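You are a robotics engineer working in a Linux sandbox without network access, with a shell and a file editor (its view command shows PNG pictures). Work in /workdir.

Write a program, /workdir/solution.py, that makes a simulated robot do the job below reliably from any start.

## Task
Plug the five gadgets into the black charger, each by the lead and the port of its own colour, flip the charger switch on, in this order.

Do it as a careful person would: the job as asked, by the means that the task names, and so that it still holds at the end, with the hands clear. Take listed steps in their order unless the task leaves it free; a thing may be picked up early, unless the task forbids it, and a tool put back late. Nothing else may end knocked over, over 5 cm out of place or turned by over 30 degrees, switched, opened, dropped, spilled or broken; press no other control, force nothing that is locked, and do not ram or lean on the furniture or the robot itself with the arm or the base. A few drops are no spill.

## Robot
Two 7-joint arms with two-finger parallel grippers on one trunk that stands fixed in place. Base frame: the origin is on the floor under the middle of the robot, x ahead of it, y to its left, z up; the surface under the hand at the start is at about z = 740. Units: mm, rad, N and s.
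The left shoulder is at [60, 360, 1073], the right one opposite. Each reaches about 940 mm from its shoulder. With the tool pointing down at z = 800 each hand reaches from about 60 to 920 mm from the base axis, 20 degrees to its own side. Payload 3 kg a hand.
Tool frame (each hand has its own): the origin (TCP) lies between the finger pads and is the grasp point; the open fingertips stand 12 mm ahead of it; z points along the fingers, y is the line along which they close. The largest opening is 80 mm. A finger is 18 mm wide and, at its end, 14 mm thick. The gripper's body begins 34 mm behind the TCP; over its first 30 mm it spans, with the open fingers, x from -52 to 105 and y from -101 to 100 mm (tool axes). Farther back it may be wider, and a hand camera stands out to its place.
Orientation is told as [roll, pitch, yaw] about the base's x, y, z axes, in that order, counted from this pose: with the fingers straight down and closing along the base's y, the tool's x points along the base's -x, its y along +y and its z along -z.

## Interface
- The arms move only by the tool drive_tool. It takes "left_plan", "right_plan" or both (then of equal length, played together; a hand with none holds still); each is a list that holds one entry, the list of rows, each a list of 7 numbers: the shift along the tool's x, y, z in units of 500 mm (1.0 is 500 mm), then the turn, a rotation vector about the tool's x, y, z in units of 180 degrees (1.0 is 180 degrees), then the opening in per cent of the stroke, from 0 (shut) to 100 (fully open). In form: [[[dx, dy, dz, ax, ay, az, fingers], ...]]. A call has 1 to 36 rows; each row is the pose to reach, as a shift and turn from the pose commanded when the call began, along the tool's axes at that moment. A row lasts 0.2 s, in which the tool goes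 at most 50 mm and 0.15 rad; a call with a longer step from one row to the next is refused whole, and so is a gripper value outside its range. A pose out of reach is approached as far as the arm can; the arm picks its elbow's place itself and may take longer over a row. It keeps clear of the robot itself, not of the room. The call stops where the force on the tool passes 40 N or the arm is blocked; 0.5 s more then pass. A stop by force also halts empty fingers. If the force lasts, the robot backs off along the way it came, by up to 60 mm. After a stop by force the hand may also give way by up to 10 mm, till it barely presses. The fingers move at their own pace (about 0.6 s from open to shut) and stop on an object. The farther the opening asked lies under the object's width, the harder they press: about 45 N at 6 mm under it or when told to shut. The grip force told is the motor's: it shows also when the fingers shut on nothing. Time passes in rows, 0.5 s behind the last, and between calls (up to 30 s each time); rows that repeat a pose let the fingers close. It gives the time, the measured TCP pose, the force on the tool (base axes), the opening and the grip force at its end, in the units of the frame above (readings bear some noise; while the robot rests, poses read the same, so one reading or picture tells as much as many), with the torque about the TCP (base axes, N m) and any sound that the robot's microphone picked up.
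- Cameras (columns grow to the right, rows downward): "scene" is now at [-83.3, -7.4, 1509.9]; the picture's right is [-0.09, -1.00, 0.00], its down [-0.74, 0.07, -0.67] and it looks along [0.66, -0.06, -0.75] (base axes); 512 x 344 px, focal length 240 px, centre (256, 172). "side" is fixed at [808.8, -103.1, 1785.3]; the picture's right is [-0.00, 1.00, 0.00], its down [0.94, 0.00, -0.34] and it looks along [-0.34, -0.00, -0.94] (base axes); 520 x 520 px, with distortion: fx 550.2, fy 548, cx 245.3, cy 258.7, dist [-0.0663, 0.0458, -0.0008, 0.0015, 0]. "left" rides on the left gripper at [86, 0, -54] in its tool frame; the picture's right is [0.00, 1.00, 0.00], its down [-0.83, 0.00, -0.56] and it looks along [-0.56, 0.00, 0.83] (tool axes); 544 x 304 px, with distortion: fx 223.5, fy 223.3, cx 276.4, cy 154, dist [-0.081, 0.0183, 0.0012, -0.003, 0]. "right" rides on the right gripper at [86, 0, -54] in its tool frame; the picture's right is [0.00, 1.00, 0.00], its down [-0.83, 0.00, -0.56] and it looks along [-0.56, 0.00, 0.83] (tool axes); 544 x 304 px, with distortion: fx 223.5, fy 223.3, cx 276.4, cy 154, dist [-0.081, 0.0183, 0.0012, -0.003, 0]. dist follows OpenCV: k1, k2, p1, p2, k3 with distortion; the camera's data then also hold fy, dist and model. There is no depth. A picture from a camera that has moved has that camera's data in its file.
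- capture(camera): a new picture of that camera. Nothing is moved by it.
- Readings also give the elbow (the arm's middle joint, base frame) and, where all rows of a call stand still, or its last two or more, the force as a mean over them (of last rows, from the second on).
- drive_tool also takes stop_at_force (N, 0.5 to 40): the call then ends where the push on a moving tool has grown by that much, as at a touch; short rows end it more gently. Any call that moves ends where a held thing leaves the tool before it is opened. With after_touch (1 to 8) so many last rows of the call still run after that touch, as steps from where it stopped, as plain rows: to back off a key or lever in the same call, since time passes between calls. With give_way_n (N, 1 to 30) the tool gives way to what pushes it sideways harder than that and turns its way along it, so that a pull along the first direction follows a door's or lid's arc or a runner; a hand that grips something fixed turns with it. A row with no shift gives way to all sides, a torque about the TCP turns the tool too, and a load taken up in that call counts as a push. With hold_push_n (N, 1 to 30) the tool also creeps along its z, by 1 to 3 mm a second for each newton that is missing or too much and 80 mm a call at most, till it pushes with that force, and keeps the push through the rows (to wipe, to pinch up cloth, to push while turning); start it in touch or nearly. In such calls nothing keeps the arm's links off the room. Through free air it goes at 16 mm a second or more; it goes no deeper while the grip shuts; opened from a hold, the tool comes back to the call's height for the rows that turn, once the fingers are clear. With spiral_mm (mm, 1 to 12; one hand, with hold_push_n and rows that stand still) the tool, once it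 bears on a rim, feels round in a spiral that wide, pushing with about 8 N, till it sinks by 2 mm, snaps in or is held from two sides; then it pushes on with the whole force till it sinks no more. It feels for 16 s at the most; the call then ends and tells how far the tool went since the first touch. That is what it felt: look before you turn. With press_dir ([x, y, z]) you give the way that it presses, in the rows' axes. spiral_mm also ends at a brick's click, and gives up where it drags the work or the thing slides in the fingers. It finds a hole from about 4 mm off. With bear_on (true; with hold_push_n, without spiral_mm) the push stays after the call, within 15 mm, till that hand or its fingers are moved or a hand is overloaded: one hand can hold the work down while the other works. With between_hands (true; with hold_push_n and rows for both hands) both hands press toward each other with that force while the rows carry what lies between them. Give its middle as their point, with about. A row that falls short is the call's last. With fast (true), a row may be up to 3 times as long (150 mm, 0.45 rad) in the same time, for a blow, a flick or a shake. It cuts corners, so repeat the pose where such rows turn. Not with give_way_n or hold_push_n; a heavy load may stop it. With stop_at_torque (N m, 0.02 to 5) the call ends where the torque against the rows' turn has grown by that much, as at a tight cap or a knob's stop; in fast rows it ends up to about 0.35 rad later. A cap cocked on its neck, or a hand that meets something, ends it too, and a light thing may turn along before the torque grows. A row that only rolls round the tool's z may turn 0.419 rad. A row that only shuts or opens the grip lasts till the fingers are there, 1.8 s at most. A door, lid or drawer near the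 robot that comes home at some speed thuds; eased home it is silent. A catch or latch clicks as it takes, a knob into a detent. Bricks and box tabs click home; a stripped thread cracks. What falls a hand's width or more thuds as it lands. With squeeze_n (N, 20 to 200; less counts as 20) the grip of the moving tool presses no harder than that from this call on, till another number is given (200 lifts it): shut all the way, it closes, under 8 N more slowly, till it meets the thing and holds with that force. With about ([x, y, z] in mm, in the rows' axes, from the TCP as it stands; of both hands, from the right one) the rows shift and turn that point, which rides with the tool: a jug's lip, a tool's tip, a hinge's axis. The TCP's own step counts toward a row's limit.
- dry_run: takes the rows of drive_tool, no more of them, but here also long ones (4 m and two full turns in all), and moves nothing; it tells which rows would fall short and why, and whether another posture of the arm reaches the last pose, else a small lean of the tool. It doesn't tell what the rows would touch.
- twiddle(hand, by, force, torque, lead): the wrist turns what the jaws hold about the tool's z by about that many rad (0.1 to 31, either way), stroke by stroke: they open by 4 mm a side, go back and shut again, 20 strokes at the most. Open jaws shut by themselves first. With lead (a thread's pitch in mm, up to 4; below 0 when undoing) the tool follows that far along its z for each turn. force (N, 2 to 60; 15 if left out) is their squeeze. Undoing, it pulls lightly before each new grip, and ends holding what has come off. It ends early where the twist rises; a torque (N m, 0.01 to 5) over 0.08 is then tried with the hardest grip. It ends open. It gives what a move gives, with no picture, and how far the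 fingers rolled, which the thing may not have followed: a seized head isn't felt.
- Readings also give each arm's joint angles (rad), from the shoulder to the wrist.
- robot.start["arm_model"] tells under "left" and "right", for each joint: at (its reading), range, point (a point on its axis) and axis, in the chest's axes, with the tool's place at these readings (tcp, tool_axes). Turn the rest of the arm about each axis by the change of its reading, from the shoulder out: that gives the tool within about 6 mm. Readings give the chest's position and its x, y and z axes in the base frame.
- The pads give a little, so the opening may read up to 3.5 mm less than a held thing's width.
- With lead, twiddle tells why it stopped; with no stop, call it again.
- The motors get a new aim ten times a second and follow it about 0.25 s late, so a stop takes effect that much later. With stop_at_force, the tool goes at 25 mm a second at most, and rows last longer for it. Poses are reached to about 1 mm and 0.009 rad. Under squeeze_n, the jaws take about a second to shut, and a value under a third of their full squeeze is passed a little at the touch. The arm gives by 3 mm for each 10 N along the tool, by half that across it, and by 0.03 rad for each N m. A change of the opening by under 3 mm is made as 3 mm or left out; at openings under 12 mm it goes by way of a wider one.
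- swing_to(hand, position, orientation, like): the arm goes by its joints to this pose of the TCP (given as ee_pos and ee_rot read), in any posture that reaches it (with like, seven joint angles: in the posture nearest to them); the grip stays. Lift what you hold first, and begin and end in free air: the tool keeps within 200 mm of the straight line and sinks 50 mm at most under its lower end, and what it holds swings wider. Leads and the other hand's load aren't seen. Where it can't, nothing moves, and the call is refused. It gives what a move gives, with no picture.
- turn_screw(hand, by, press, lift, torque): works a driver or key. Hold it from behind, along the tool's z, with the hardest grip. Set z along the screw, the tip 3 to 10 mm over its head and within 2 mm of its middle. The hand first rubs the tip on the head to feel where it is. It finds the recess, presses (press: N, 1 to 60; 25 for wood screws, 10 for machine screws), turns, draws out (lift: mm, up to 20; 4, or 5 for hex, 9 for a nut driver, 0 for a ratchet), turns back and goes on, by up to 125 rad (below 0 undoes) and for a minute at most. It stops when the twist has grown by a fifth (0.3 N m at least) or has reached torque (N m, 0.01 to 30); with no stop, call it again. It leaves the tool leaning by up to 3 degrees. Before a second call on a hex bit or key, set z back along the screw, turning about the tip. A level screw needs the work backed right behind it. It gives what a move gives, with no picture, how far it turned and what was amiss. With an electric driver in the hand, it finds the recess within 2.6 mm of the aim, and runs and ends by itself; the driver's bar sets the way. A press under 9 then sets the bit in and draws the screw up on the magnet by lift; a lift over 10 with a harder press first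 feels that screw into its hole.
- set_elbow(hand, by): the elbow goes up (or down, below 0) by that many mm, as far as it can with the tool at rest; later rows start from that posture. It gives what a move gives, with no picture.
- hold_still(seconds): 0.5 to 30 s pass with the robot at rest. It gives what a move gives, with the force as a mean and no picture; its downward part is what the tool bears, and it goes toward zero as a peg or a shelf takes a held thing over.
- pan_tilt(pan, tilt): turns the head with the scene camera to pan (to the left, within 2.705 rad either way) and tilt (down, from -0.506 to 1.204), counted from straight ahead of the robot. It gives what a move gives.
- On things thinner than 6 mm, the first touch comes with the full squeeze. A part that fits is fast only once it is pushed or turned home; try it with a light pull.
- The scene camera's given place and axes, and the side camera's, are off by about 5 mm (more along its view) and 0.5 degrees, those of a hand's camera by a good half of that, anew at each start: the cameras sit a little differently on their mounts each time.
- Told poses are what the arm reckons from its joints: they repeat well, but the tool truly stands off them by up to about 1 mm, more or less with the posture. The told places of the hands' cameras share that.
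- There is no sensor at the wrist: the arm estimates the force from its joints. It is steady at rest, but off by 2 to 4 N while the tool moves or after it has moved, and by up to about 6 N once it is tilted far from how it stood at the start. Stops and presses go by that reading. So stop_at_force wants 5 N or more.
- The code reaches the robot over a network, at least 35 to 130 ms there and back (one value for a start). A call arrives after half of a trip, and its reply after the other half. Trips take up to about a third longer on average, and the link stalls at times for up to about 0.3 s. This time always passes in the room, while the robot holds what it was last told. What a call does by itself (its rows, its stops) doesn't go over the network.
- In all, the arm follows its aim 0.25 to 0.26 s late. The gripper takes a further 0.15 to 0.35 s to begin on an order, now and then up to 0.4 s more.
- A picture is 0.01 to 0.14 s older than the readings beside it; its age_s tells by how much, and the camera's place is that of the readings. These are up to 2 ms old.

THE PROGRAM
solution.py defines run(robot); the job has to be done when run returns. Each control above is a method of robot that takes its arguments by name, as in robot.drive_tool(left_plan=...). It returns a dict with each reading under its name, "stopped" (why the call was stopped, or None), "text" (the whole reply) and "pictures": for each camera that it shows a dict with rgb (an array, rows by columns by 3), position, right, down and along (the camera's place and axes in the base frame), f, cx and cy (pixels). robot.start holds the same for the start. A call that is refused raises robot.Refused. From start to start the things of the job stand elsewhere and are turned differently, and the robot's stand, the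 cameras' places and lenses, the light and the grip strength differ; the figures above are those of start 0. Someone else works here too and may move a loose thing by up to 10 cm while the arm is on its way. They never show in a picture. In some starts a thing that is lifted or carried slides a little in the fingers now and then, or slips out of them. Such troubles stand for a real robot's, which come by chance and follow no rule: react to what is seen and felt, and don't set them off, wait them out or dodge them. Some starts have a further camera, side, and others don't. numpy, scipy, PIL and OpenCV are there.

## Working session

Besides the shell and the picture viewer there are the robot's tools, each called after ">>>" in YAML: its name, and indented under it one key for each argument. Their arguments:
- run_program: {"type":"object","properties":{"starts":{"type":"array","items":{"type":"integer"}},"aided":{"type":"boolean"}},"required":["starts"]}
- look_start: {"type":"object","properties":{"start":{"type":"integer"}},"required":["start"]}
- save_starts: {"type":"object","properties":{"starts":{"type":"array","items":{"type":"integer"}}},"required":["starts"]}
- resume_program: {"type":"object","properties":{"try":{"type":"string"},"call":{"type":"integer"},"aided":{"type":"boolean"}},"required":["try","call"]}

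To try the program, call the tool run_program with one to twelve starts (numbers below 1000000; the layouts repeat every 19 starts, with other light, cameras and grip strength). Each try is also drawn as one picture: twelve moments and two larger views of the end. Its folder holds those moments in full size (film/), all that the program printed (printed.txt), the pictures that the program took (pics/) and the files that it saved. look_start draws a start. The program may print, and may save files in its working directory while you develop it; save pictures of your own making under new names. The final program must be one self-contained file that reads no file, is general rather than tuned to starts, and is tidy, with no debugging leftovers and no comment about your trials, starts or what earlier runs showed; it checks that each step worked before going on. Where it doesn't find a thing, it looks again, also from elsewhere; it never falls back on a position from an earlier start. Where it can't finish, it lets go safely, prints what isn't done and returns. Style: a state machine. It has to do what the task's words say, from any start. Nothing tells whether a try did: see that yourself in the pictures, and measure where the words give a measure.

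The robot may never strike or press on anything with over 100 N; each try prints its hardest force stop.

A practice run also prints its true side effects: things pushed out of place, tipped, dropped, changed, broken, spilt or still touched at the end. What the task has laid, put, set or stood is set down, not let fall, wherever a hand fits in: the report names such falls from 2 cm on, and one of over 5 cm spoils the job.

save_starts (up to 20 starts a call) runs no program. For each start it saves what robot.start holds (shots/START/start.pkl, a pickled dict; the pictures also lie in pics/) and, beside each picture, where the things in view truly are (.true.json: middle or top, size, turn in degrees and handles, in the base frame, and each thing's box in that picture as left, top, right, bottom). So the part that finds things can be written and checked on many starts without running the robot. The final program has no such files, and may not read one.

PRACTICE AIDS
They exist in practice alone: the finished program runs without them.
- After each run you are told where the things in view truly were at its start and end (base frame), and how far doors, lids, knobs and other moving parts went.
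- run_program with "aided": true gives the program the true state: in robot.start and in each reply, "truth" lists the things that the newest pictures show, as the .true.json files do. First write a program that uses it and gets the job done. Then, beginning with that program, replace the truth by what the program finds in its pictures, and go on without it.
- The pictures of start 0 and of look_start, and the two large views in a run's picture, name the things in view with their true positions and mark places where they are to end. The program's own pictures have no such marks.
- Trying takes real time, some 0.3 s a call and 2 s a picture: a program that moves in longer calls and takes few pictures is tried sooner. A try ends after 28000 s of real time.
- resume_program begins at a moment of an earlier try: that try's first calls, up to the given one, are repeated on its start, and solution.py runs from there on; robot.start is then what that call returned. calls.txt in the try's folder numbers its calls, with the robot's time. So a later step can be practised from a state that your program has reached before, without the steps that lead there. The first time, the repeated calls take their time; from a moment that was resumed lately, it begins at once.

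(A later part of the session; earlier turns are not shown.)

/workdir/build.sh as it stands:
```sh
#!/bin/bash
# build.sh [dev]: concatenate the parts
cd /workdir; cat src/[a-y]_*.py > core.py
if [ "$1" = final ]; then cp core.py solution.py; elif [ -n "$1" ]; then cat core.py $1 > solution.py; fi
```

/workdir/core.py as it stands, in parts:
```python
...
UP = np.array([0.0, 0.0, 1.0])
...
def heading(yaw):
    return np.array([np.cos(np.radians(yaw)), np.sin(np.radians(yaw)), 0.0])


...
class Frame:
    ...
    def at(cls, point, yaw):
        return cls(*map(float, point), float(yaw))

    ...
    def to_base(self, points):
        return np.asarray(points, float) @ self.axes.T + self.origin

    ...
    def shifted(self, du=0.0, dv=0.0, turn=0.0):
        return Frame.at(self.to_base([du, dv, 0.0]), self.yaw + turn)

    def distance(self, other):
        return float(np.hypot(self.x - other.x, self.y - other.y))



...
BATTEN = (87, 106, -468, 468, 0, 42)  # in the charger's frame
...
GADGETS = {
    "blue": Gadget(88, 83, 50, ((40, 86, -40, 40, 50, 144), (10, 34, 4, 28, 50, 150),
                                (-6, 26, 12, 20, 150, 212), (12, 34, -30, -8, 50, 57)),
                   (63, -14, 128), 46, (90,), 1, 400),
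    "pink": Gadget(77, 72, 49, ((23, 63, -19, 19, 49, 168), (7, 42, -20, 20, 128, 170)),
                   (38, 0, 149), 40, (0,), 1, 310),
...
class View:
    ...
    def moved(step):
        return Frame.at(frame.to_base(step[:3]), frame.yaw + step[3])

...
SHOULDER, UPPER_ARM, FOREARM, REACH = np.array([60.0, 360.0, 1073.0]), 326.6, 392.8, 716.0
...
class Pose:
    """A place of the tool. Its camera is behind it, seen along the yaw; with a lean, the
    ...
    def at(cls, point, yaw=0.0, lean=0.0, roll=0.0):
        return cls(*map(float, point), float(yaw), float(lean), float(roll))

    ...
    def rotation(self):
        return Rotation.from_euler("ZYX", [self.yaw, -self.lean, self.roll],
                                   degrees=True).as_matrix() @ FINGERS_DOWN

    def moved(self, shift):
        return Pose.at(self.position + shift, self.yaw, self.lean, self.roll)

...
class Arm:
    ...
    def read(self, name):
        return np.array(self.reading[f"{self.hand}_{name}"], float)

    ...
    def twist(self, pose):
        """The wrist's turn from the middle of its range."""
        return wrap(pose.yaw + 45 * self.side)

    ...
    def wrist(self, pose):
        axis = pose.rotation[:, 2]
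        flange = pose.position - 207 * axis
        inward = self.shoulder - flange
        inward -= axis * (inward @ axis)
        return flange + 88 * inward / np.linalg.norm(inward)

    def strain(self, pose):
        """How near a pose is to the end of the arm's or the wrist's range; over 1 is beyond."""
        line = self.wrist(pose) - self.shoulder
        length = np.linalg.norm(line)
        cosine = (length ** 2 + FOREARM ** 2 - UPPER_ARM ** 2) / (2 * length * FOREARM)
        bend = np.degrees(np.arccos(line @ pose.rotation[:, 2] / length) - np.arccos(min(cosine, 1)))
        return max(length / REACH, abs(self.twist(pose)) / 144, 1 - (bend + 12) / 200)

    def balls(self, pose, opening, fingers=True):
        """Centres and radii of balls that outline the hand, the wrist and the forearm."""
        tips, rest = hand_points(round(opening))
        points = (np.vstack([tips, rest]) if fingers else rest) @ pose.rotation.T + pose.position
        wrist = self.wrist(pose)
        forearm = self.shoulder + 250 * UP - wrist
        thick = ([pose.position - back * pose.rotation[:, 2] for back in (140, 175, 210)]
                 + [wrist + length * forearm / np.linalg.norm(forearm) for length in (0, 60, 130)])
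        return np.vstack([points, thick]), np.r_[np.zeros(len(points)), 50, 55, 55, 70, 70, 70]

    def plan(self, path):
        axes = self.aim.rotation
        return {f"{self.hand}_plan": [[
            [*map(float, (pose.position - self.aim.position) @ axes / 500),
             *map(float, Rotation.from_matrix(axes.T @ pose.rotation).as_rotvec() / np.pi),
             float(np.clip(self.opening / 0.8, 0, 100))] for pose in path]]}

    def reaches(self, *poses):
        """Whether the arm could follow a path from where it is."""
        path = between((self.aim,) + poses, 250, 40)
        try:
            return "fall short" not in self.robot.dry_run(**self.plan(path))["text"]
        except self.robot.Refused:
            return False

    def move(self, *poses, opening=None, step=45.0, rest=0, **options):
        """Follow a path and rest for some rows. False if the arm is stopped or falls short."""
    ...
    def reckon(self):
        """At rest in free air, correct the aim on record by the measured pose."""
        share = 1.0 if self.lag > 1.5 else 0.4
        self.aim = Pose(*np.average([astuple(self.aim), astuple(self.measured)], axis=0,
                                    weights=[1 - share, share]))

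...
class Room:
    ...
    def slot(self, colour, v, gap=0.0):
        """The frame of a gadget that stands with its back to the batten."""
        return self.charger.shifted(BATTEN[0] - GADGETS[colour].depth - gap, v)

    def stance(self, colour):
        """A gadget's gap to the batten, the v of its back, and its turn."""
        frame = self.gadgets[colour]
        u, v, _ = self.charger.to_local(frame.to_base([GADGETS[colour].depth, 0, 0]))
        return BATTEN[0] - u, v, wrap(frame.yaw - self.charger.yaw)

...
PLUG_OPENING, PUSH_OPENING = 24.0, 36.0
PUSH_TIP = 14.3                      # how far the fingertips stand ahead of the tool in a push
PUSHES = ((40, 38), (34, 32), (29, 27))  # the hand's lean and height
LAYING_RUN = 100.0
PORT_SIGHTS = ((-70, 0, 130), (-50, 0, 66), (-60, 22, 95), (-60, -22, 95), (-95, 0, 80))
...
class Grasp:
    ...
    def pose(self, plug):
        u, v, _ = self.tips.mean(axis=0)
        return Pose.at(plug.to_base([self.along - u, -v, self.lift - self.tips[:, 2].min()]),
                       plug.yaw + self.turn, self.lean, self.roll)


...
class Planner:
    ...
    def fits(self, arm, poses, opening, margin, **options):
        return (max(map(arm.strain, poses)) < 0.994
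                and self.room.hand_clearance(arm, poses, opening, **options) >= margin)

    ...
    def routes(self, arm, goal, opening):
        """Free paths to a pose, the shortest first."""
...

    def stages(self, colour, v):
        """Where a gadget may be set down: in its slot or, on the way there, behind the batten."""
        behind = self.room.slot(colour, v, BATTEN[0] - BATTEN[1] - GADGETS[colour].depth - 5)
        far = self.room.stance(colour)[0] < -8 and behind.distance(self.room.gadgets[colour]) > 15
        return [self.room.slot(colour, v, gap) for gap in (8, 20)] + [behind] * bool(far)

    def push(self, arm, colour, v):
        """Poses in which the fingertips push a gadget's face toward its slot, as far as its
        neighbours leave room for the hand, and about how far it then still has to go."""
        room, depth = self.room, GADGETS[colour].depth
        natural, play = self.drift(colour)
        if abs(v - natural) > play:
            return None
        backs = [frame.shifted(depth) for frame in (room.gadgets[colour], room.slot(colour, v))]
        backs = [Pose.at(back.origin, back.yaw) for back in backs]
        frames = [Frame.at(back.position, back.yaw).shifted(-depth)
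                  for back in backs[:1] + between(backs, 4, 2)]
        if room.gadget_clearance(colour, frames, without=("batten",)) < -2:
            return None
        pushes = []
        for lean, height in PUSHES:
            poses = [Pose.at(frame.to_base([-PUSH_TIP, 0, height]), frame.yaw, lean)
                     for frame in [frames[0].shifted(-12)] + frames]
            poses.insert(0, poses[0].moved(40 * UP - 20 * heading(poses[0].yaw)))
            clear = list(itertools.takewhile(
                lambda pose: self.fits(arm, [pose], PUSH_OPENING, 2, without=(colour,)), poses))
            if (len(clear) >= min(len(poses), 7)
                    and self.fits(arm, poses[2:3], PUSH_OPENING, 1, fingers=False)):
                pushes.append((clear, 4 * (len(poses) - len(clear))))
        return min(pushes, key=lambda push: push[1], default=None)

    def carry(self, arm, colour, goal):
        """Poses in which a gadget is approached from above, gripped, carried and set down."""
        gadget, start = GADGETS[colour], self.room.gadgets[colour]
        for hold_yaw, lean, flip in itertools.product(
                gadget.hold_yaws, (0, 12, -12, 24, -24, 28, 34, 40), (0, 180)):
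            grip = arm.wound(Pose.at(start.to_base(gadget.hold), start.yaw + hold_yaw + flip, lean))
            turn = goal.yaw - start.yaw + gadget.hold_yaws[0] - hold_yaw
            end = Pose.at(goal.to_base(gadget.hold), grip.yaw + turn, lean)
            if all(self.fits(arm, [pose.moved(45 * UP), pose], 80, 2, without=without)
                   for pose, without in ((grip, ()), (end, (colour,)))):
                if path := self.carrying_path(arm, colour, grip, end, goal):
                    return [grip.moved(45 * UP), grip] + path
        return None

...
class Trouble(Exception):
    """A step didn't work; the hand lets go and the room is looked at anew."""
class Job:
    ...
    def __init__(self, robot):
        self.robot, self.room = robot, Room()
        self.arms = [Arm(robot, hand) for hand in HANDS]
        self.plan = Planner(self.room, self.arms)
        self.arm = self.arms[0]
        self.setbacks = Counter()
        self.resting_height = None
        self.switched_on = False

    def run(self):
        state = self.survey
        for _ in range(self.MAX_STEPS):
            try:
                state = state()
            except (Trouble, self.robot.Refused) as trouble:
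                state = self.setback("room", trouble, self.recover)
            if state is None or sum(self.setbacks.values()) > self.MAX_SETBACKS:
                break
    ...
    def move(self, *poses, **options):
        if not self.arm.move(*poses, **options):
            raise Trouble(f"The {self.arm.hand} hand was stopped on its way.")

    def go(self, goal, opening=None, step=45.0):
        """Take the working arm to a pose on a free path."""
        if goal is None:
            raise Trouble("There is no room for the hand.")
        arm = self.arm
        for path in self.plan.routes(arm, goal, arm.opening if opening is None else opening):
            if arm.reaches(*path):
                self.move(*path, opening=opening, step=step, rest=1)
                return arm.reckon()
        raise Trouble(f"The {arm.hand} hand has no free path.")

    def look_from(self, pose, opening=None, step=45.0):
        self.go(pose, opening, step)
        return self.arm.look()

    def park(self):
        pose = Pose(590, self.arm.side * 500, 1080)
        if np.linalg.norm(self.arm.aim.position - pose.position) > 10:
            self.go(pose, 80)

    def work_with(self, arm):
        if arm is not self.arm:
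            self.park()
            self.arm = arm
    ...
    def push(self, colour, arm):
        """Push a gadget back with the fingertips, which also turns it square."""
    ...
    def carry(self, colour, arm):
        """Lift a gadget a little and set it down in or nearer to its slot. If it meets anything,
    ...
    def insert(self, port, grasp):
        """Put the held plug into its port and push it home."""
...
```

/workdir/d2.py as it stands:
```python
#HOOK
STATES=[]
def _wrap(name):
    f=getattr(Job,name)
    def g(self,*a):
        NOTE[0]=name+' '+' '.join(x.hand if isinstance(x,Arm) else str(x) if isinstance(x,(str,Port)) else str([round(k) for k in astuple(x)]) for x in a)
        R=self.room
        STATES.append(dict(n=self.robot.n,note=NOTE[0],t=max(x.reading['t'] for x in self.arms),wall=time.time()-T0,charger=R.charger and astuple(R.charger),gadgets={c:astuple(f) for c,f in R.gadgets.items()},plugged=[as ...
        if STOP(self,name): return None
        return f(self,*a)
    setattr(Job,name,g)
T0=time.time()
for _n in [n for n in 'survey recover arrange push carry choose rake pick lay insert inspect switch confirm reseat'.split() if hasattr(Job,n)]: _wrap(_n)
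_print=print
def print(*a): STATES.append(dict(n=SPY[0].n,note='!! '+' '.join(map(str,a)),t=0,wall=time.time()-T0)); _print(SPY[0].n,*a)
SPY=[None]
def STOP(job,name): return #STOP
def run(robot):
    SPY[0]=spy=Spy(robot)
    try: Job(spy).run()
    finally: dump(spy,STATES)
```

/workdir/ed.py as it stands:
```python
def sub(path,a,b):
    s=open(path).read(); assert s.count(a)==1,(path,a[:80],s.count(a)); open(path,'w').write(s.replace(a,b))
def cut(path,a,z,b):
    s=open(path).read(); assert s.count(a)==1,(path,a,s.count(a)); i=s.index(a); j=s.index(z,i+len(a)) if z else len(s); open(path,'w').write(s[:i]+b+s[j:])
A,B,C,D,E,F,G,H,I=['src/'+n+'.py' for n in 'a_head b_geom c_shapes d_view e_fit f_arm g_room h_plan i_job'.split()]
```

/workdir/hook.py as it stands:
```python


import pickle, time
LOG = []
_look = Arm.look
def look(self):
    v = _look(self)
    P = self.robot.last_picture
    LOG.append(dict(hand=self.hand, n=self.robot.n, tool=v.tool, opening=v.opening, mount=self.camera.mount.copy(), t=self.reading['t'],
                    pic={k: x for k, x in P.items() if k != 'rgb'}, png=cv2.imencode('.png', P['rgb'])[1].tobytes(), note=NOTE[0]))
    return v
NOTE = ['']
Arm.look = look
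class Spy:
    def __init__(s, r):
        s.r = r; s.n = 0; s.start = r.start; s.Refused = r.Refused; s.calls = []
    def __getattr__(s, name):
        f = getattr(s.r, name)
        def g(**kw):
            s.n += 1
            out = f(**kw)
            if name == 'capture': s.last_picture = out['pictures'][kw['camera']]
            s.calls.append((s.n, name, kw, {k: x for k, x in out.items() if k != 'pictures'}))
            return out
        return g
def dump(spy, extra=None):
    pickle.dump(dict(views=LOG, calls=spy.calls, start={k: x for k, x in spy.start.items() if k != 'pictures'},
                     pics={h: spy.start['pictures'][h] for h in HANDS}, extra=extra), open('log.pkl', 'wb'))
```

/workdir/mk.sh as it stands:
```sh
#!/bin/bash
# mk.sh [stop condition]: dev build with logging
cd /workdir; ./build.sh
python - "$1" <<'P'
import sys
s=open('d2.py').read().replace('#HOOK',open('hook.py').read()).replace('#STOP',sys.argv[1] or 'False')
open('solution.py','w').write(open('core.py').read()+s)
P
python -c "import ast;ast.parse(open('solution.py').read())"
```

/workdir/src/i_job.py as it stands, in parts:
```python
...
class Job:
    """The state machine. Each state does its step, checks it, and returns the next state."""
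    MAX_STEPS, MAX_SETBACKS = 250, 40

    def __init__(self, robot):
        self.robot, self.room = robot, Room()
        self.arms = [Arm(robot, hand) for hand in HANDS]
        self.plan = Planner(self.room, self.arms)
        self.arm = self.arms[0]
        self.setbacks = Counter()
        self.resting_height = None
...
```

>>> run_program:
  starts: [7]

```text
start 7: the program ran to its end; ended at 112 s after 89 calls; force stops 0; side effects: none; picture: runs/013_start7/film.png
truly, at the start (base frame, mm): green lead middle [472.0, 127.0, 742.0]; green plug middle [455.0, -10.0, 746.0], turned -88.0 degrees; green plug middle [497.0, -9.0, 746.0], turned -115.0 degrees; red lead middle [545.0, 119.0, 743.0]; red plug middle [548.0, -45.0, 746.0], turned -138.0 degrees; red plug middle [589.0, -38.0, 746.0], turned -88.0 degrees; yellow lead middle [603.0, 78.0, 743.0]; yellow plug middle [670.0, -37.0, 746.0], turned -144.0 degrees; yellow plug middle [702.0, -11.0, 746.0], turned -145.0 degrees; blue lead middle [556.0, -283.0, 744.0]; blue plug middle [488.0, -151.0, 746.0], turned 22.0 degrees; blue plug middle [528.0, -138.0, 746.0], turned 38.0 degrees; pink lead middle [597.0, -301.0, 743.0]; pink plug middle [596.0, -173.0, 746.0], turned 178.0 degrees; pink plug middle [638.0, -191.0, 746.0], turned -176.0 degrees; charger switch middle [807.0, -120.0, 797.0], turned to -9.0 degrees (shut -9.0, open 9.0)
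truly, at the end (base frame, mm): green lead middle [472.0, 127.0, 742.0]; green plug middle [455.0, -10.0, 746.0], turned -88.0 degrees; green plug middle [497.0, -9.0, 746.0], turned -115.0 degrees; red lead middle [545.0, 119.0, 743.0]; red plug middle [548.0, -45.0, 746.0], turned -138.0 degrees; red plug middle [589.0, -38.0, 746.0], turned -88.0 degrees; yellow lead middle [603.0, 78.0, 743.0]; yellow plug middle [670.0, -37.0, 746.0], turned -144.0 degrees; yellow plug middle [702.0, -11.0, 746.0], turned -145.0 degrees; blue lead middle [556.0, -283.0, 744.0]; blue plug middle [488.0, -151.0, 746.0], turned 22.0 degrees; blue plug middle [528.0, -138.0, 746.0], turned 38.0 degrees; pink lead middle [597.0, -301.0, 743.0]; pink plug middle [596.0, -173.0, 746.0], turned 178.0 degrees; pink plug middle [638.0, -191.0, 746.0], turned -176.0 degrees; charger switch middle [807.0, -120.0, 797.0], turned to -9.0 degrees (shut -9.0, open 9.0)
truly, parts that move: charger switch turns from -9 (shut) to 9 (open) degrees: -9 at the start, -9 to -9 on the way, -9 at the end
1080, 0, 0] E [212, -207, 1318] [67, 41, -98, 115, 42, 77, -45] 0.71
---100 sight None [560, -410, 900, 0, 0] E [204, -152, 1279] [74, 47, -81, 132, 59, 57, -45] 0.7
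elbow None [560, -410, 900, 0, 0] E [212, -91, 1179] [76, 70, -89, 130, 75, 76, -52] 0.7
p True [540, -411, 830, 0, 40] E [159, -56, 1141] [86, 73, -73, 149, 140, 54, -84] 1.09
p True [570, -411, 790, 0, 40] E [188, -62, 1109] [80, 78, -68, 141, 144, 54, -84] 1.09
p True [630, -410, 790, 0, 40] E [224, -78, 1099] [74, 80, -68, 131, 140, 51, -80] 1.06
back None [560, -410, 901, 0, 0] E [211, -92, 1182] [76, 69, -88, 130, 75, 76, -52] 0.7
park None [590, -500, 1081, 0, 0] E [255, -161, 1243] [62, 61, -103, 113, 58, 90, -54] 0.71
--0 sight None [560, -175, 900, 0, 0] E [101, -46, 1152] [98, 75, -89, 124, 78, 81, -25] 0.69
p True [540, -176, 830, 0, 40] E [-4, -40, 1083] [115, 83, -70, 139, 128, 37, -41] 1.03
p True [570, -175, 790, 0, 40] E [44, -34, 1077] [106, 83, -65, 131, 132, 33, -47] 1.04
p True [630, -175, 790, 0, 40] E [105, -37, 1080] [95, 83, -65, 121, 128, 32, -48] 1.01
back None [560, -176, 901, 0, 0] E [110, -72, 1219] [96, 61, -83, 125, 68, 69, -22] 0.69
park None [590, -501, 1081, 0, 0] E [224, -191, 1299] [66, 47, -99, 114, 47, 80, -47] 0.71
---40 sight None [560, -175, 900, 0, 0] E [109, -71, 1218] [97, 61, -83, 125, 69, 69, -22] 0.69
elbow None [560, -175, 900, 0, 0] E [105, -59, 1191] [97, 67, -86, 125, 73, 74, -24] 0.69
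p True [540, -175, 830, 0, 40] E [-1, -40, 1088] [114, 82, -70, 139, 127, 37, -42] 1.03
p True [570, -176, 790, 0, 40] E [41, -34, 1072] [107, 84, -65, 131, 132, 34, -46] 1.04
p True [630, -175, 790, 0, 40] E [103, -36, 1076] [96, 83, -66, 121, 128, 32, -47] 1.01
back None [560, -176, 900, 0, 0] E [109, -70, 1214] [97, 62, -84, 125, 69, 70, -23] 0.69
park None [590, -500, 1080, 0, 0] E [228, -186, 1293] [66, 48, -100, 114, 48, 81, -48] 0.71
---100 sight None [560, -175, 900, 0, 0] E [108, -69, 1213] [97, 62, -84, 125, 69, 70, -23] 0.69
elbow None [560, -175, 900, 0, 0] E [101, -39, 1117] [97, 82, -92, 124, 83, 87, -26] 0.69
p True [540, -175, 830, 0, 40] E [-2, -40, 1085] [115, 83, -69, 139, 128, 37, -42] 1.03
p True [570, -175, 790, 0, 40] E [40, -34, 1070] [107, 84, -65, 131, 132, 34, -45] 1.04
p True [631, -176, 790, 0, 40] E [102, -36, 1073] [96, 84, -66, 121, 128, 33, -46] 1.01
back None [560, -175, 900, 0, 0] E [107, -68, 1211] [97, 62, -84, 125, 70, 70, -23] 0.69
park None [590, -500, 1081, 0, 0] E [228, -185, 1291] [66, 49, -100, 114, 49, 81, -49] 0.71
```

```bash
cd /workdir && cut -c1-420 runs/013_start7/printed.txt | head -40
```

```text
{'at': [0.20926, -0.27506, 0.14835, 2.18952, 0.04294, 1.22435, 0.33737], 'range': [[-2.86234, 2.86234], [-1.72788, 1.72788], [-2.86234, 2.86234], [0.10472, 3.03687], [-2.86234, 2.86234], [-0.57596, 3.12414], [-3.64774, 2.07694]], 'point': [[60.0, 360.0, 0.0], [60.0, 360.0, 0.0], [-24.0, 377.8, 304.1], [50.3, 349.6, 326.3], [416.4, 217.4, 273.5], [416.4, 217.4, 273.5], [499.4, 188.2, 166.6]], 'axis': [[0.0, 0.0, -1.0]
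--0 sight None [560, 290, 900, 0, 0] E [187, 342, 1373] [8, 8, -1, 136, 0, 35, 8] 0.7
p True [540, 290, 830, 0, 40] E [113, 72, 1217] [95, 57, -67, 143, 140, 30, -83] 1.08
p True [570, 290, 790, 0, 40] E [146, 62, 1176] [87, 64, -62, 136, 143, 32, -83] 1.09
p True [630, 290, 790, 0, 40] E [189, 73, 1161] [79, 67, -61, 125, 137, 31, -78] 1.05
back None [560, 290, 900, 0, 0] E [152, 129, 1284] [87, 46, -80, 132, 58, 56, -31] 0.7
park None [590, 500, 1080, 0, 0] E [202, 220, 1331] [69, 37, -97, 115, 39, 74, -42] 0.71
---40 sight None [560, 290, 900, 0, 0] E [153, 129, 1284] [87, 46, -80, 132, 58, 56, -31] 0.7
elbow None [560, 290, 900, 0, 0] E [148, 97, 1246] [89, 55, -84, 131, 66, 64, -34] 0.7
p True [540, 290, 830, 0, 40] E [90, 52, 1178] [99, 65, -69, 144, 138, 36, -76] 1.08
p True [570, 290, 790, 0, 40] E [125, 47, 1140] [92, 71, -64, 137, 142, 37, -76] 1.09
p True [630, 290, 790, 0, 40] E [170, 57, 1127] [83, 74, -64, 127, 137, 36, -72] 1.05
back None [560, 291, 900, 0, 0] E [149, 100, 1249] [88, 54, -83, 131, 65, 63, -34] 0.7
park None [590, 500, 1080, 0, 0] E [219, 196, 1306] [67, 45, -98, 114, 45, 79, -46] 0.71
---100 sight None [560, 290, 900, 0, 0] E [149, 100, 1249] [89, 54, -83, 131, 65, 63, -34] 0.7
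elbow None [560, 290, 900, 0, 0] E [145, 56, 1156] [89, 75, -90, 130, 78, 80, -39] 0.7
p True [540, 290, 830, 0, 40] E [45, 34, 1083] [106, 83, -71, 147, 138, 47, -60] 1.08
p True [570, 289, 790, 0, 40] E [89, 35, 1074] [98, 84, -66, 139, 142, 45, -64] 1.09
p True [630, 290, 790, 0, 40] E [148, 46, 1081] [88, 83, -67, 128, 137, 42, -64] 1.05
back None [560, 290, 900, 0, 0] E [146, 71, 1198] [89, 66, -87, 130, 73, 73, -38] 0.7
park None [590, 500, 1080, 0, 0] E [242, 171, 1268] [64, 55, -102, 113, 53, 85, -51] 0.71
--0 sight None [560, -410, 900, 0, 0] E [187, -368, 1374] [0, 8, -5, 137, 1, 35, -6] 0.7
p True [540, -410, 830, 0, 40] E [202, -141, 1270] [74, 46, -67, 145, 139, 36, -107] 1.09
p True [570, -410, 790, 0, 40] E [237, -132, 1227] [67, 54, -60, 138, 143, 38, -106] 1.09
p True [630, -411, 790, 0, 40] E [264, -143, 1207] [60, 57, -58, 127, 138, 36, -100] 1.06
back None [560, -411, 900, 0, 0] E [202, -174, 1301] [73, 41, -79, 133, 54, 53, -42] 0.7
park None [590, -500, 1080, 0, 0] E [200, -225, 1336] [69, 35, -96, 115, 37, 73, -41] 0.71
---40 sight None [560, -410, 900, 0, 0] E [202, -174, 1301] [73, 41, -79, 133, 54, 53, -42] 0.7
elbow None [560, -410, 900, 0, 0] E [205, -140, 1266] [75, 50, -82, 132, 62, 60, -47] 0.7
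p True [540, -410, 830, 0, 40] E [194, -118, 1247] [77, 52, -69, 146, 138, 40, -101] 1.09
p True [570, -410, 790, 0, 40] E [229, -114, 1207] [70, 58, -62, 138, 142, 41, -101] 1.09
p True [630, -410, 790, 0, 40] E [257, -127, 1189] [63, 61, -61, 128, 137, 39, -95] 1.06
back None [560, -411, 900, 0, 0] E [204, -151, 1279] [74, 47, -81, 132, 60, 57, -45] 0.7
park None [590, -501, 1080, 0, 0] E [212, -207, 1318] [67, 41, -98, 115, 42, 77, -45] 0.71
---100 sight None [560, -410, 900, 0, 0] E [204, -152, 1279] [74, 47, -81, 132, 59, 57, -45] 0.7
elbow None [560, -410, 900, 0, 0] E [212, -91, 1179] [76, 70, -89, 130, 75, 76, -52] 0.7
p True [540, -411, 830, 0, 40] E [159, -56, 1141] [86, 73, -73, 149, 140, 54, -84] 1.09
p True [570, -411, 790, 0, 40] E [188, -62, 1109] [80, 78, -68, 141, 144, 54, -84] 1.09
p True [630, -410, 790, 0, 40] E [224, -78, 1099] [74, 80, -68, 131, 140, 51, -80] 1.06
back None [560, -410, 901, 0, 0] E [211, -92, 1182] [76, 69, -88, 130, 75, 76, -52] 0.7
```

```bash
cd /workdir && python - <<'P'
from ed import *
cut(F,'    def strain(','    def balls(','''    def strain(self, pose):
        """How near a pose is to the end of the arm's or the wrist's range; over 1 is beyond."""
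        return max(np.linalg.norm(self.wrist(pose) - self.shoulder) / REACH,
                   abs(self.twist(pose)) / 144)

    def bend(self, pose):
        """How far the tool is bent in from the line of the forearm, with the elbow up."""
        line = self.wrist(pose) - self.shoulder
        length = np.linalg.norm(line)
        cosine = (length ** 2 + FOREARM ** 2 - UPPER_ARM ** 2) / (2 * length * FOREARM)
        return np.degrees(np.arccos(line @ pose.rotation[:, 2] / length) - np.arccos(min(cosine, 1)))

    @property
    def elbow_aside(self):
        """How far the elbow is from the upright plane through the shoulder and the wrist."""
        normal = np.cross(UP, self.wrist(self.aim) - self.shoulder)
        return abs((self.read("elbow") - self.shoulder) @ normal) / np.linalg.norm(normal)

    def raise_elbow(self, by):
        self.reading = self.robot.set_elbow(hand=self.hand, by=by)

''')
cut(H,'PUSH_TIP = 14.3','LAYING_RUN','''PUSH_LEAN, PUSH_HEIGHT = 40.0, 38.0
PUSH_TIP = 12 * np.sin(np.radians(PUSH_LEAN)) + 9 * np.cos(np.radians(PUSH_LEAN))
''')
cut(H,'        pushes = []\n','    def carry(','''        poses = [Pose.at(frame.to_base([-PUSH_TIP, 0, PUSH_HEIGHT]), frame.yaw, PUSH_LEAN)
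                 for frame in [frames[0].shifted(-12)] + frames]
        poses.insert(0, poses[0].moved(40 * UP - 20 * heading(poses[0].yaw)))
        clear = list(itertools.takewhile(
            lambda pose: self.fits(arm, [pose], PUSH_OPENING, 2, without=(colour,)), poses))
        return (clear, 4 * (len(poses) - len(clear))) if len(clear) >= min(len(poses), 6) else None

''')
cut(H,'    def stages(','    def push(','''    def stages(self, colour, v):
        """Where a gadget may be set down: before its slot or, on the way, behind the batten."""
        room = self.room
        gaps = [8, 20] + [BATTEN[0] - BATTEN[1] - GADGETS[colour].depth - 5] * int(
            room.stance(colour)[0] < -8)
        frames = [room.slot(colour, v, gap) for gap in gaps]
        if abs(room.stance(colour)[1] - v) < 4 and abs(room.stance(colour)[2]) < 4:
            return frames[:1] if frames[0].distance(room.gadgets[colour]) > 8 else []
        return frames

''')
cut(I,'''        arm = self.arm
        for path in self.plan.routes''','    def look_from','''        arm = self.arm
        if arm.bend(goal) < 6 and arm.elbow_aside < 130:
            arm.raise_elbow(-60)
        for by in (0, -80, 300):
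            if by:
                arm.raise_elbow(by)
            for path in self.plan.routes(arm, goal, arm.opening if opening is None else opening):
                if arm.reaches(*path):
                    self.move(*path, opening=opening, step=step, rest=1)
                    return arm.reckon()
        raise Trouble(f"The {arm.hand} hand has no free path.")

''')
sub(I,'''        """Take the working arm to a pose on a free path."""''','''        """Take the working arm to a pose on a free path. The tool only leans out beyond the line
        of the forearm with the elbow aside, for then the wrist can turn over."""''')
sub(I,'''            self.go(pose, 80)

''','''            self.go(pose, 80)
            if self.arm.elbow_aside > 60:
                self.arm.raise_elbow(300)

''')
P
./build.sh; python t11.py
```

```text
0 0.2 pgR pbL prR ppL pyR [312, 190, -175, -274, -417] []
1 0.2 pbL prR ppL pgR CyR(-180,y-95,l0,z16,s0.974) pyR [303, 181, -180, -269, -420] []
2 0.3 pbL prR ppL pyR8 pgR pyR [306, 180, -195, -291, -416] []
3 0.5 prR pgR ppL12 pbL ppL CyR(-186,y78,l28,z16,s0.990) CyR(-186,y-90,l0,z49,s0.954) pyR [285, 178, -186, -282, -399] []
4 0.2 ppL pbL prR CyR(-183,y-83,l0,z16,s0.938) pgR pyR [288, 182, -183, -275, -390] []
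5 0.1 ppL prR pbL CyR(-186,y-75,l0,z16,s0.937) pgR pyR [314, 206, -186, -281, -402] []
6 0.1 ppL pgR pbL prR pyR [290, 181, -174, -308, -407] []
7 1.9 ppL pbL CyR(-180,y-78,l0,z16,s0.939) pgR pyR CrR(-361,y32,l40,z49,s0.990) prR [283, 170, -180, -269, -361] []
8 0.2 pgR pbL ppL pyR prR [324, 192, -177, -281, -421] []
9 0.2 pbL ppL pgR16 pyR pgR prR [282, 166, -172, -284, -414] []
10 0.2 pbL ppL pgR4 pyR prR pgR [313, 198, -184, -289, -406] []
11 0.2 prR ppL pyR pbL pgR [274, 176, -185, -293, -424] []
12 0.1 prR ppL pgR pbL pyR [308, 166, -172, -276, -392] []
13 0.3 ppL pbL pyR36 pgR20 pyR prR pgR [328, 166, -188, -295, -391] []
14 0.2 pbL ppL pgR prR CyR(-180,y-78,l0,z16,s0.938) pyR [295, 213, -180, -270, -397] []
15 0.2 ppL pbL pgR24 prR CyR(-177,y-55,l0,z16,s0.938) pgR pyR [272, 187, -177, -263, -416] []
16 0.3 pbL ppL pyR20 pgR4 prR pyR pgR [292, 181, -172, -298, -399] []
17 0.2 prR pgR ppL pbL pyR [286, 184, -172, -316, -424] []
18 0.1 pgR ppL prR pyR pbL [299, 200, -173, -272, -438] []
```

```bash
cd /workdir && sed -i 's/MAX_STEPS, MAX_SETBACKS = 250, 40/MAX_STEPS, MAX_SETBACKS = 250, 15/' src/i_job.py && ./mk.sh ""
```

```text
(no output)
```

>>> run_program:
  starts: [0,1,3,7,9,15]

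```text
start 0: the program ran to its end; ended at 972 s after 1181 calls; force stops 0; side effects: none; picture: runs/014_start0/film.png
truly, at the start (base frame, mm): green lead middle [464.0, 207.0, 742.0]; green plug middle [389.0, 91.0, 746.0], turned -114.0 degrees; green plug middle [427.0, 74.0, 746.0], turned -141.0 degrees; red lead middle [560.0, 144.0, 743.0]; red plug middle [475.0, 4.0, 746.0], turned 163.0 degrees; red plug middle [510.0, -11.0, 746.0], turned -156.0 degrees; yellow lead middle [592.0, 22.0, 744.0]; yellow plug middle [591.0, -109.0, 746.0], turned -167.0 degrees; yellow plug middle [632.0, -106.0, 746.0], turned 178.0 degrees; blue lead middle [436.0, -293.0, 742.0]; blue plug middle [430.0, -145.0, 746.0], turned 44.0 degrees; blue plug middle [472.0, -150.0, 746.0], turned 70.0 degrees; pink lead middle [519.0, -335.0, 742.0]; pink plug middle [512.0, -212.0, 746.0], turned 58.0 degrees; pink plug middle [553.0, -217.0, 746.0], turned 52.0 degrees; charger switch middle [707.0, -120.0, 797.0], turned to -9.0 degrees (shut -9.0, open 9.0)
truly, at the end (base frame, mm): green lead middle [464.0, 207.0, 742.0]; green plug middle [389.0, 91.0, 746.0], turned -114.0 degrees; green plug middle [427.0, 74.0, 746.0], turned -141.0 degrees; red lead middle [528.0, -259.0, 750.0]; red plug middle [656.0, -462.0, 768.0], turned 91.0 degrees; red plug middle [650.0, -88.0, 768.0], turned -152.0 degrees; yellow lead middle [472.0, -94.0, 743.0]; yellow plug middle [599.0, -120.0, 746.0], turned 7.0 degrees; yellow plug middle [607.0, -85.0, 746.0], turned -19.0 degrees; blue lead middle [489.0, -177.0, 749.0]; blue plug middle [495.0, -186.0, 746.0], turned -124.0 degrees; blue plug middle [650.0, -50.0, 768.0], turned 167.0 degrees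; pink lead middle [597.0, -91.0, 746.0]; pink plug middle [480.0, -211.0, 746.0], turned -175.0 degrees; pink plug middle [650.0, 26.0, 768.0], turned 173.0 degrees; charger switch middle [707.0, -120.0, 797.0], turned to -9.0 degrees (shut -9.0, open 9.0)
truly, parts that move: charger switch turns from -9 (shut) to 9 (open) degrees: -9 at the start, -9 to -9 on the way, -9 at the end
121 The fingers didn't get the yellow plug.
233 The left hand has no free path.
329 The fingers didn't get the pink plug.
407 The fingers didn't get the blue plug.
451 The right hand has no free path.
525 The right hand has no free path.
599 The right hand has no free path.
673 The right hand has no free path.
735 The right hand has no free path.
809 The right hand has no free path.
883 The right hand has no free path.
957 The right hand has no free path.
1031 The right hand has no free path.
1105 The right hand has no free path.
1179 The right hand has no free path.
1181 Not done: the pink gadget has no plug in it; the yellow port of the charger has no plug in it; the yellow gadget has no plug in it; the green port of the charger has no plug in it; the green gadget has no plug in it; the blue gadget has no plug in it; the charger isn't switched on.

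start 1: the program ran to its end; ended at 1232 s after 1076 calls; force stops 1, the hardest at 40 N; side effects: none; picture: runs/014_start1/film.png
truly, at the start (base frame, mm): green lead middle [412.0, 244.0, 742.0]; green plug middle [353.0, 119.0, 746.0], turned -107.0 degrees; green plug middle [393.0, 107.0, 746.0], turned -134.0 degrees; red lead middle [506.0, 321.0, 742.0]; red plug middle [465.0, 176.0, 746.0], turned -112.0 degrees; red plug middle [501.0, 156.0, 746.0], turned -164.0 degrees; yellow lead middle [549.0, 181.0, 742.0]; yellow plug middle [544.0, 45.0, 746.0], turned 83.0 degrees; yellow plug middle [581.0, 64.0, 746.0], turned -100.0 degrees; blue lead middle [494.0, -105.0, 746.0]; blue plug middle [440.0, 30.0, 746.0], turned -64.0 degrees; blue plug middle [481.0, 40.0, 746.0], turned 115.0 degrees; pink lead middle [455.0, -154.0, 742.0]; pink plug middle [485.0, -34.0, 746.0], turned -100.0 degrees; pink plug middle [523.0, -51.0, 746.0], turned 159.0 degrees; charger switch middle [707.0, -20.0, 797.0], turned to -9.0 degrees (shut -9.0, open 9.0)
truly, at the end (base frame, mm): green lead middle [423.0, 239.0, 745.0]; green plug middle [353.0, 119.0, 746.0], turned 92.0 degrees; green plug middle [396.0, 106.0, 749.0], turned -111.0 degrees; red lead middle [527.0, 108.0, 743.0]; red plug middle [412.0, 141.0, 746.0], turned -93.0 degrees; red plug middle [559.0, -141.0, 746.0], turned -90.0 degrees; yellow lead middle [595.0, 83.0, 767.0]; yellow plug middle [650.0, 88.0, 768.0], turned -151.0 degrees; yellow plug middle [655.0, -71.0, 768.0], turned 81.0 degrees; blue lead middle [531.0, 27.0, 749.0]; blue plug middle [420.0, 53.0, 746.0], turned -107.0 degrees; blue plug middle [543.0, -156.0, 747.0], turned 34.0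 degrees; pink lead middle [594.0, 136.0, 761.0]; pink plug middle [660.0, 228.0, 768.0], turned -90.0 degrees; pink plug middle [650.0, 126.0, 768.0], turned -179.0 degrees; charger switch middle [707.0, -20.0, 797.0], turned to -9.0 degrees (shut -9.0, open 9.0)
truly, parts that move: charger switch turns from -9 (shut) to 9 (open) degrees: -9 at the start, -9 to -9 on the way, -9 at the end
243 The left hand has no free path.
492 The left hand was stopped on its way.
543 The fingers didn't get the red plug.
580 The fingers didn't get the blue plug.
614 The right hand has no free path.
645 Gadgets not found: yellow.
675 Gadgets not found: yellow.
732 The left hand has no free path.
790 The left hand has no free path.
864 The fingers didn't get the blue plug.
882 There is no place to lay the green plug.
945 There is no place to lay the green plug.
1008 There is no place to lay the green plug.
1071 There is no place to lay the green plug.
1076 Not done: the red port of the charger has no plug in it; the red gadget has no plug in it; the green port of the charger has no plug in it; the green gadget has no plug in it; the blue port of the charger has no plug in it; the blue gadget has no plug in it; the charger isn't switched on.

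start 3: the program ran to its end; ended at 1129 s after 972 calls; force stops 0; side effects: none; picture: runs/014_start3/film.png
truly, at the start (base frame, mm): green lead middle [420.0, 155.0, 742.0]; green plug middle [375.0, 24.0, 746.0], turned -100.0 degrees; green plug middle [417.0, 17.0, 746.0], turned -127.0 degrees; red lead middle [512.0, 284.0, 742.0]; red plug middle [450.0, 133.0, 746.0], turned -150.0 degrees; red plug middle [491.0, 122.0, 746.0], turned -91.0 degrees; yellow lead middle [585.0, 206.0, 742.0]; yellow plug middle [579.0, 76.0, 746.0], turned -120.0 degrees; yellow plug middle [621.0, 75.0, 746.0], turned 164.0 degrees; blue lead middle [405.0, -236.0, 742.0]; blue plug middle [438.0, -91.0, 746.0], turned 29.0 degrees; blue plug middle [477.0, -107.0, 746.0], turned 55.0 degrees; pink lead middle [557.0, -171.0, 742.0]; pink plug middle [562.0, -48.0, 746.0], turned 53.0 degrees; pink plug middle [603.0, -57.0, 746.0], turned 47.0 degrees; charger switch middle [707.0, -70.0, 797.0], turned to -9.0 degrees (shut -9.0, open 9.0)
truly, at the end (base frame, mm): green lead middle [528.0, -182.0, 752.0]; green plug middle [660.0, -285.0, 768.0], turned -179.0 degrees; green plug middle [650.0, -76.0, 768.0], turned 162.0 degrees; red lead middle [526.0, -204.0, 749.0]; red plug middle [656.0, -401.0, 768.0], turned 180.0 degrees; red plug middle [649.0, -38.0, 768.0], turned 142.0 degrees; yellow lead middle [541.0, -16.0, 749.0]; yellow plug middle [650.0, 38.0, 768.0], turned -141.0 degrees; yellow plug middle [638.0, 68.0, 746.0], turned -62.0 degrees; blue lead middle [541.0, 101.0, 749.0]; blue plug middle [645.0, 283.0, 768.0], turned 142.0 degrees; blue plug middle [650.0, 0.0, 768.0], turned 90.0 degrees; pink lead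 middle [567.0, 141.0, 766.0]; pink plug middle [649.0, 77.0, 767.0], turned 133.0 degrees; pink plug middle [659.0, 177.0, 768.0], turned -79.0 degrees; charger switch middle [707.0, -70.0, 797.0], turned to -9.0 degrees (shut -9.0, open 9.0)
truly, parts that move: charger switch turns from -9 (shut) to 9 (open) degrees: -9 at the start, -9 to -9 on the way, -9 at the end
217 The right hand has no free path.
380 The right hand has no free path.
679 The yellow plug isn't where it was.
748 The left hand has no free path.
833 The yellow plug isn't where it was.
844 The yellow plug isn't where it was.
855 The yellow plug isn't where it was.
866 The yellow plug isn't where it was.
877 The yellow plug isn't where it was.
884 No plug shows where a hand can take it.
890 No plug shows where a hand can take it.
901 The left hand has no free path.
931 Gadgets not found: green.
970 The right hand has no free path.
972 Not done: the yellow gadget has no plug in it; the charger isn't switched on.

start 7: the program ran to its end; ended at 603 s after 565 calls; force stops 0; side effects: none; picture: runs/014_start7/film.png
truly, at the start (base frame, mm): green lead middle [472.0, 127.0, 742.0]; green plug middle [455.0, -10.0, 746.0], turned -88.0 degrees; green plug middle [497.0, -9.0, 746.0], turned -115.0 degrees; red lead middle [545.0, 119.0, 743.0]; red plug middle [548.0, -45.0, 746.0], turned -138.0 degrees; red plug middle [589.0, -38.0, 746.0], turned -88.0 degrees; yellow lead middle [603.0, 78.0, 743.0]; yellow plug middle [670.0, -37.0, 746.0], turned -144.0 degrees; yellow plug middle [702.0, -11.0, 746.0], turned -145.0 degrees; blue lead middle [556.0, -283.0, 744.0]; blue plug middle [488.0, -151.0, 746.0], turned 22.0 degrees; blue plug middle [528.0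, -138.0, 746.0], turned 38.0 degrees; pink lead middle [597.0, -301.0, 743.0]; pink plug middle [596.0, -173.0, 746.0], turned 178.0 degrees; pink plug middle [638.0, -191.0, 746.0], turned -176.0 degrees; charger switch middle [807.0, -120.0, 797.0], turned to -9.0 degrees (shut -9.0, open 9.0)
truly, at the end (base frame, mm): green lead middle [472.0, 127.0, 742.0]; green plug middle [455.0, -10.0, 746.0], turned -88.0 degrees; green plug middle [497.0, -9.0, 746.0], turned -115.0 degrees; red lead middle [545.0, 119.0, 743.0]; red plug middle [548.0, -45.0, 746.0], turned -138.0 degrees; red plug middle [589.0, -38.0, 746.0], turned -88.0 degrees; yellow lead middle [603.0, 78.0, 743.0]; yellow plug middle [670.0, -37.0, 746.0], turned -144.0 degrees; yellow plug middle [702.0, -11.0, 746.0], turned -145.0 degrees; blue lead middle [556.0, -283.0, 744.0]; blue plug middle [488.0, -151.0, 746.0], turned 22.0 degrees; blue plug middle [528.0, -138.0, 746.0], turned 38.0 degrees; pink lead middle [597.0, -301.0, 743.0]; pink plug middle [596.0, -173.0, 746.0], turned 178.0 degrees; pink plug middle [638.0, -191.0, 746.0], turned -176.0 degrees; charger switch middle [807.0, -120.0, 797.0], turned to -9.0 degrees (shut -9.0, open 9.0)
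truly, parts that move: charger switch turns from -9 (shut) to 9 (open) degrees: -9 at the start, -9 to -9 on the way, -9 at the end
74 The red gadget met something on its way.
82 The red gadget isn't where it was.
113 There is no room for the hand.
184 The red gadget can't be brought to the batten.
215 Gadgets not found: red.
244 Gadgets not found: red, yellow.
274 There is no room for the hand.
306 The red gadget can't be brought to the batten.
338 The red gadget can't be brought to the batten.
370 The red gadget can't be brought to the batten.
402 The red gadget can't be brought to the batten.
434 The red gadget can't be brought to the batten.
466 The red gadget can't be brought to the batten.
498 The red gadget can't be brought to the batten.
530 The red gadget can't be brought to the batten.
562 There is no room for the hand.
565 Not done: the red port of the charger has no plug in it; the red gadget has no plug in it; the pink port of the charger has no plug in it; the pink gadget has no plug in it; the yellow port of the charger has no plug in it; the yellow gadget has no plug in it; the green port of the charger has no plug in it; the green gadget has no plug in it; the blue port of the charger has no plug in it; the blue gadget has no plug in it; the charger isn't switched on.

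start 9: the program ran to its end; ended at 685 s after 799 calls; force stops 0; side effects: none; picture: runs/014_start9/film.png
truly, at the start (base frame, mm): green lead middle [531.0, 206.0, 742.0]; green plug middle [449.0, 94.0, 746.0], turned -122.0 degrees; green plug middle [486.0, 75.0, 746.0], turned -118.0 degrees; red lead middle [588.0, 99.0, 743.0]; red plug middle [492.0, -34.0, 746.0], turned 101.0 degrees; red plug middle [531.0, -53.0, 746.0], turned 60.0 degrees; yellow lead middle [546.0, 83.0, 744.0]; yellow plug middle [576.0, -47.0, 747.0], turned -67.0 degrees; yellow plug middle [615.0, -31.0, 746.0], turned 161.0 degrees; blue lead middle [477.0, -426.0, 742.0]; blue plug middle [494.0, -279.0, 746.0], turned 35.0 degrees; blue plug middle [535.0, -290.0, 746.0], turned 62.0 degrees; pink lead middle [660.0, -279.0, 742.0]; pink plug middle [643.0, -160.0, 746.0], turned 81.0 degrees; pink plug middle [685.0, -156.0, 746.0], turned -134.0 degrees; charger switch middle [757.0, -170.0, 797.0], turned to -9.0 degrees (shut -9.0, open 9.0)
truly, at the end (base frame, mm): green lead middle [531.0, 206.0, 742.0]; green plug middle [449.0, 94.0, 746.0], turned -122.0 degrees; green plug middle [486.0, 75.0, 746.0], turned -118.0 degrees; red lead middle [588.0, 99.0, 743.0]; red plug middle [492.0, -34.0, 746.0], turned 99.0 degrees; red plug middle [531.0, -53.0, 746.0], turned 58.0 degrees; yellow lead middle [546.0, 83.0, 744.0]; yellow plug middle [576.0, -47.0, 747.0], turned -67.0 degrees; yellow plug middle [615.0, -31.0, 746.0], turned 161.0 degrees; blue lead middle [477.0, -426.0, 742.0]; blue plug middle [494.0, -279.0, 746.0], turned 35.0 degrees; blue plug middle [535.0, -290.0, 746.0], turned 62.0 degrees; pink lead middle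 [661.0, -279.0, 742.0]; pink plug middle [643.0, -160.0, 746.0], turned 81.0 degrees; pink plug middle [685.0, -156.0, 746.0], turned -134.0 degrees; charger switch middle [757.0, -170.0, 797.0], turned to -9.0 degrees (shut -9.0, open 9.0)
truly, parts that move: charger switch turns from -9 (shut) to 9 (open) degrees: -9 at the start, -9 to -9 on the way, -9 at the end
158 The left hand has no free path.
188 Gadgets not found: yellow.
216 Gadgets not found: yellow.
257 The right hand has no free path.
299 The right hand has no free path.
347 The right hand has no free path.
395 The right hand has no free path.
437 The right hand has no free path.
485 The right hand has no free path.
533 The right hand has no free path.
575 The right hand has no free path.
623 The right hand has no free path.
665 The right hand has no free path.
713 The right hand has no free path.
755 The right hand has no free path.
797 The right hand has no free path.
799 Not done: the red port of the charger has no plug in it; the red gadget has no plug in it; the pink port of the charger has no plug in it; the pink gadget has no plug in it; the yellow port of the charger has no plug in it; the yellow gadget has no plug in it; the green port of the charger has no plug in it; the green gadget has no plug in it; the blue port of the charger has no plug in it; the blue gadget has no plug in it; the charger isn't switched on.

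start 15: the program ran to its end; ended at 1091 s after 1020 calls; force stops 2, the hardest at 40 N; side effects: none; picture: runs/014_start15/film.png
truly, at the start (base frame, mm): green lead middle [333.0, 186.0, 742.0]; green plug middle [334.0, 48.0, 746.0], turned -81.0 degrees; green plug middle [375.0, 54.0, 746.0], turned -108.0 degrees; red lead middle [424.0, 302.0, 742.0]; red plug middle [436.0, 140.0, 746.0], turned -124.0 degrees; red plug middle [477.0, 148.0, 746.0], turned -83.0 degrees; yellow lead middle [509.0, 140.0, 742.0]; yellow plug middle [445.0, 21.0, 746.0], turned -152.0 degrees; yellow plug middle [486.0, 12.0, 746.0], turned -128.0 degrees; blue lead middle [436.0, -344.0, 742.0]; blue plug middle [397.0, -201.0, 746.0], turned 57.0 degrees; blue plug middle [438.0, -196.0, 746.0], turned 83.0 degrees; pink lead middle [471.0, -234.0, 742.0]; pink plug middle [466.0, -109.0, 746.0], turned -59.0 degrees; pink plug middle [502.0, -131.0, 746.0], turned 99.0 degrees; charger switch middle [657.0, -70.0, 797.0], turned to -9.0 degrees (shut -9.0, open 9.0)
truly, at the end (base frame, mm): green lead middle [503.0, -116.0, 757.0]; green plug middle [610.0, -270.0, 768.0], turned -106.0 degrees; green plug middle [600.0, -76.0, 768.0], turned 26.0 degrees; red lead middle [429.0, 292.0, 742.0]; red plug middle [464.0, 139.0, 746.0], turned -168.0 degrees; red plug middle [483.0, 135.0, 746.0], turned -163.0 degrees; yellow lead middle [486.0, -49.0, 751.0]; yellow plug middle [608.0, -171.0, 768.0], turned -66.0 degrees; yellow plug middle [600.0, 38.0, 768.0], turned 153.0 degrees; blue lead middle [481.0, 105.0, 756.0]; blue plug middle [598.0, 275.0, 768.0], turned -91.0 degrees; blue plug middle [600.0, 0.0, 768.0], turned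 -113.0 degrees; pink lead middle [515.0, 72.0, 755.0]; pink plug middle [610.0, 181.0, 768.0], turned 92.0 degrees; pink plug middle [600.0, 76.0, 768.0], turned 173.0 degrees; charger switch middle [657.0, -70.0, 797.0], turned to -9.0 degrees (shut -9.0, open 9.0)
truly, parts that move: charger switch turns from -9 (shut) to 9 (open) degrees: -9 at the start, -9 to -9 on the way, -9 at the end
283 The left hand has no free path.
335 The fingers didn't get the red plug.
450 The right hand has no free path.
693 The left hand has no free path.
723 Gadgets not found: green.
751 Gadgets not found: green.
779 Gadgets not found: green.
807 Gadgets not found: green.
855 The fingers didn't get the red plug.
873 The fingers didn't get the red plug.
885 The left hand was stopped on its way.
936 The fingers didn't get the red plug.
948 The left hand was stopped on its way.
999 The fingers didn't get the red plug.
1017 The fingers didn't get the red plug.
1020 Not done: the red port of the charger has no plug in it; the red gadget has no plug in it; the charger isn't switched on.
```

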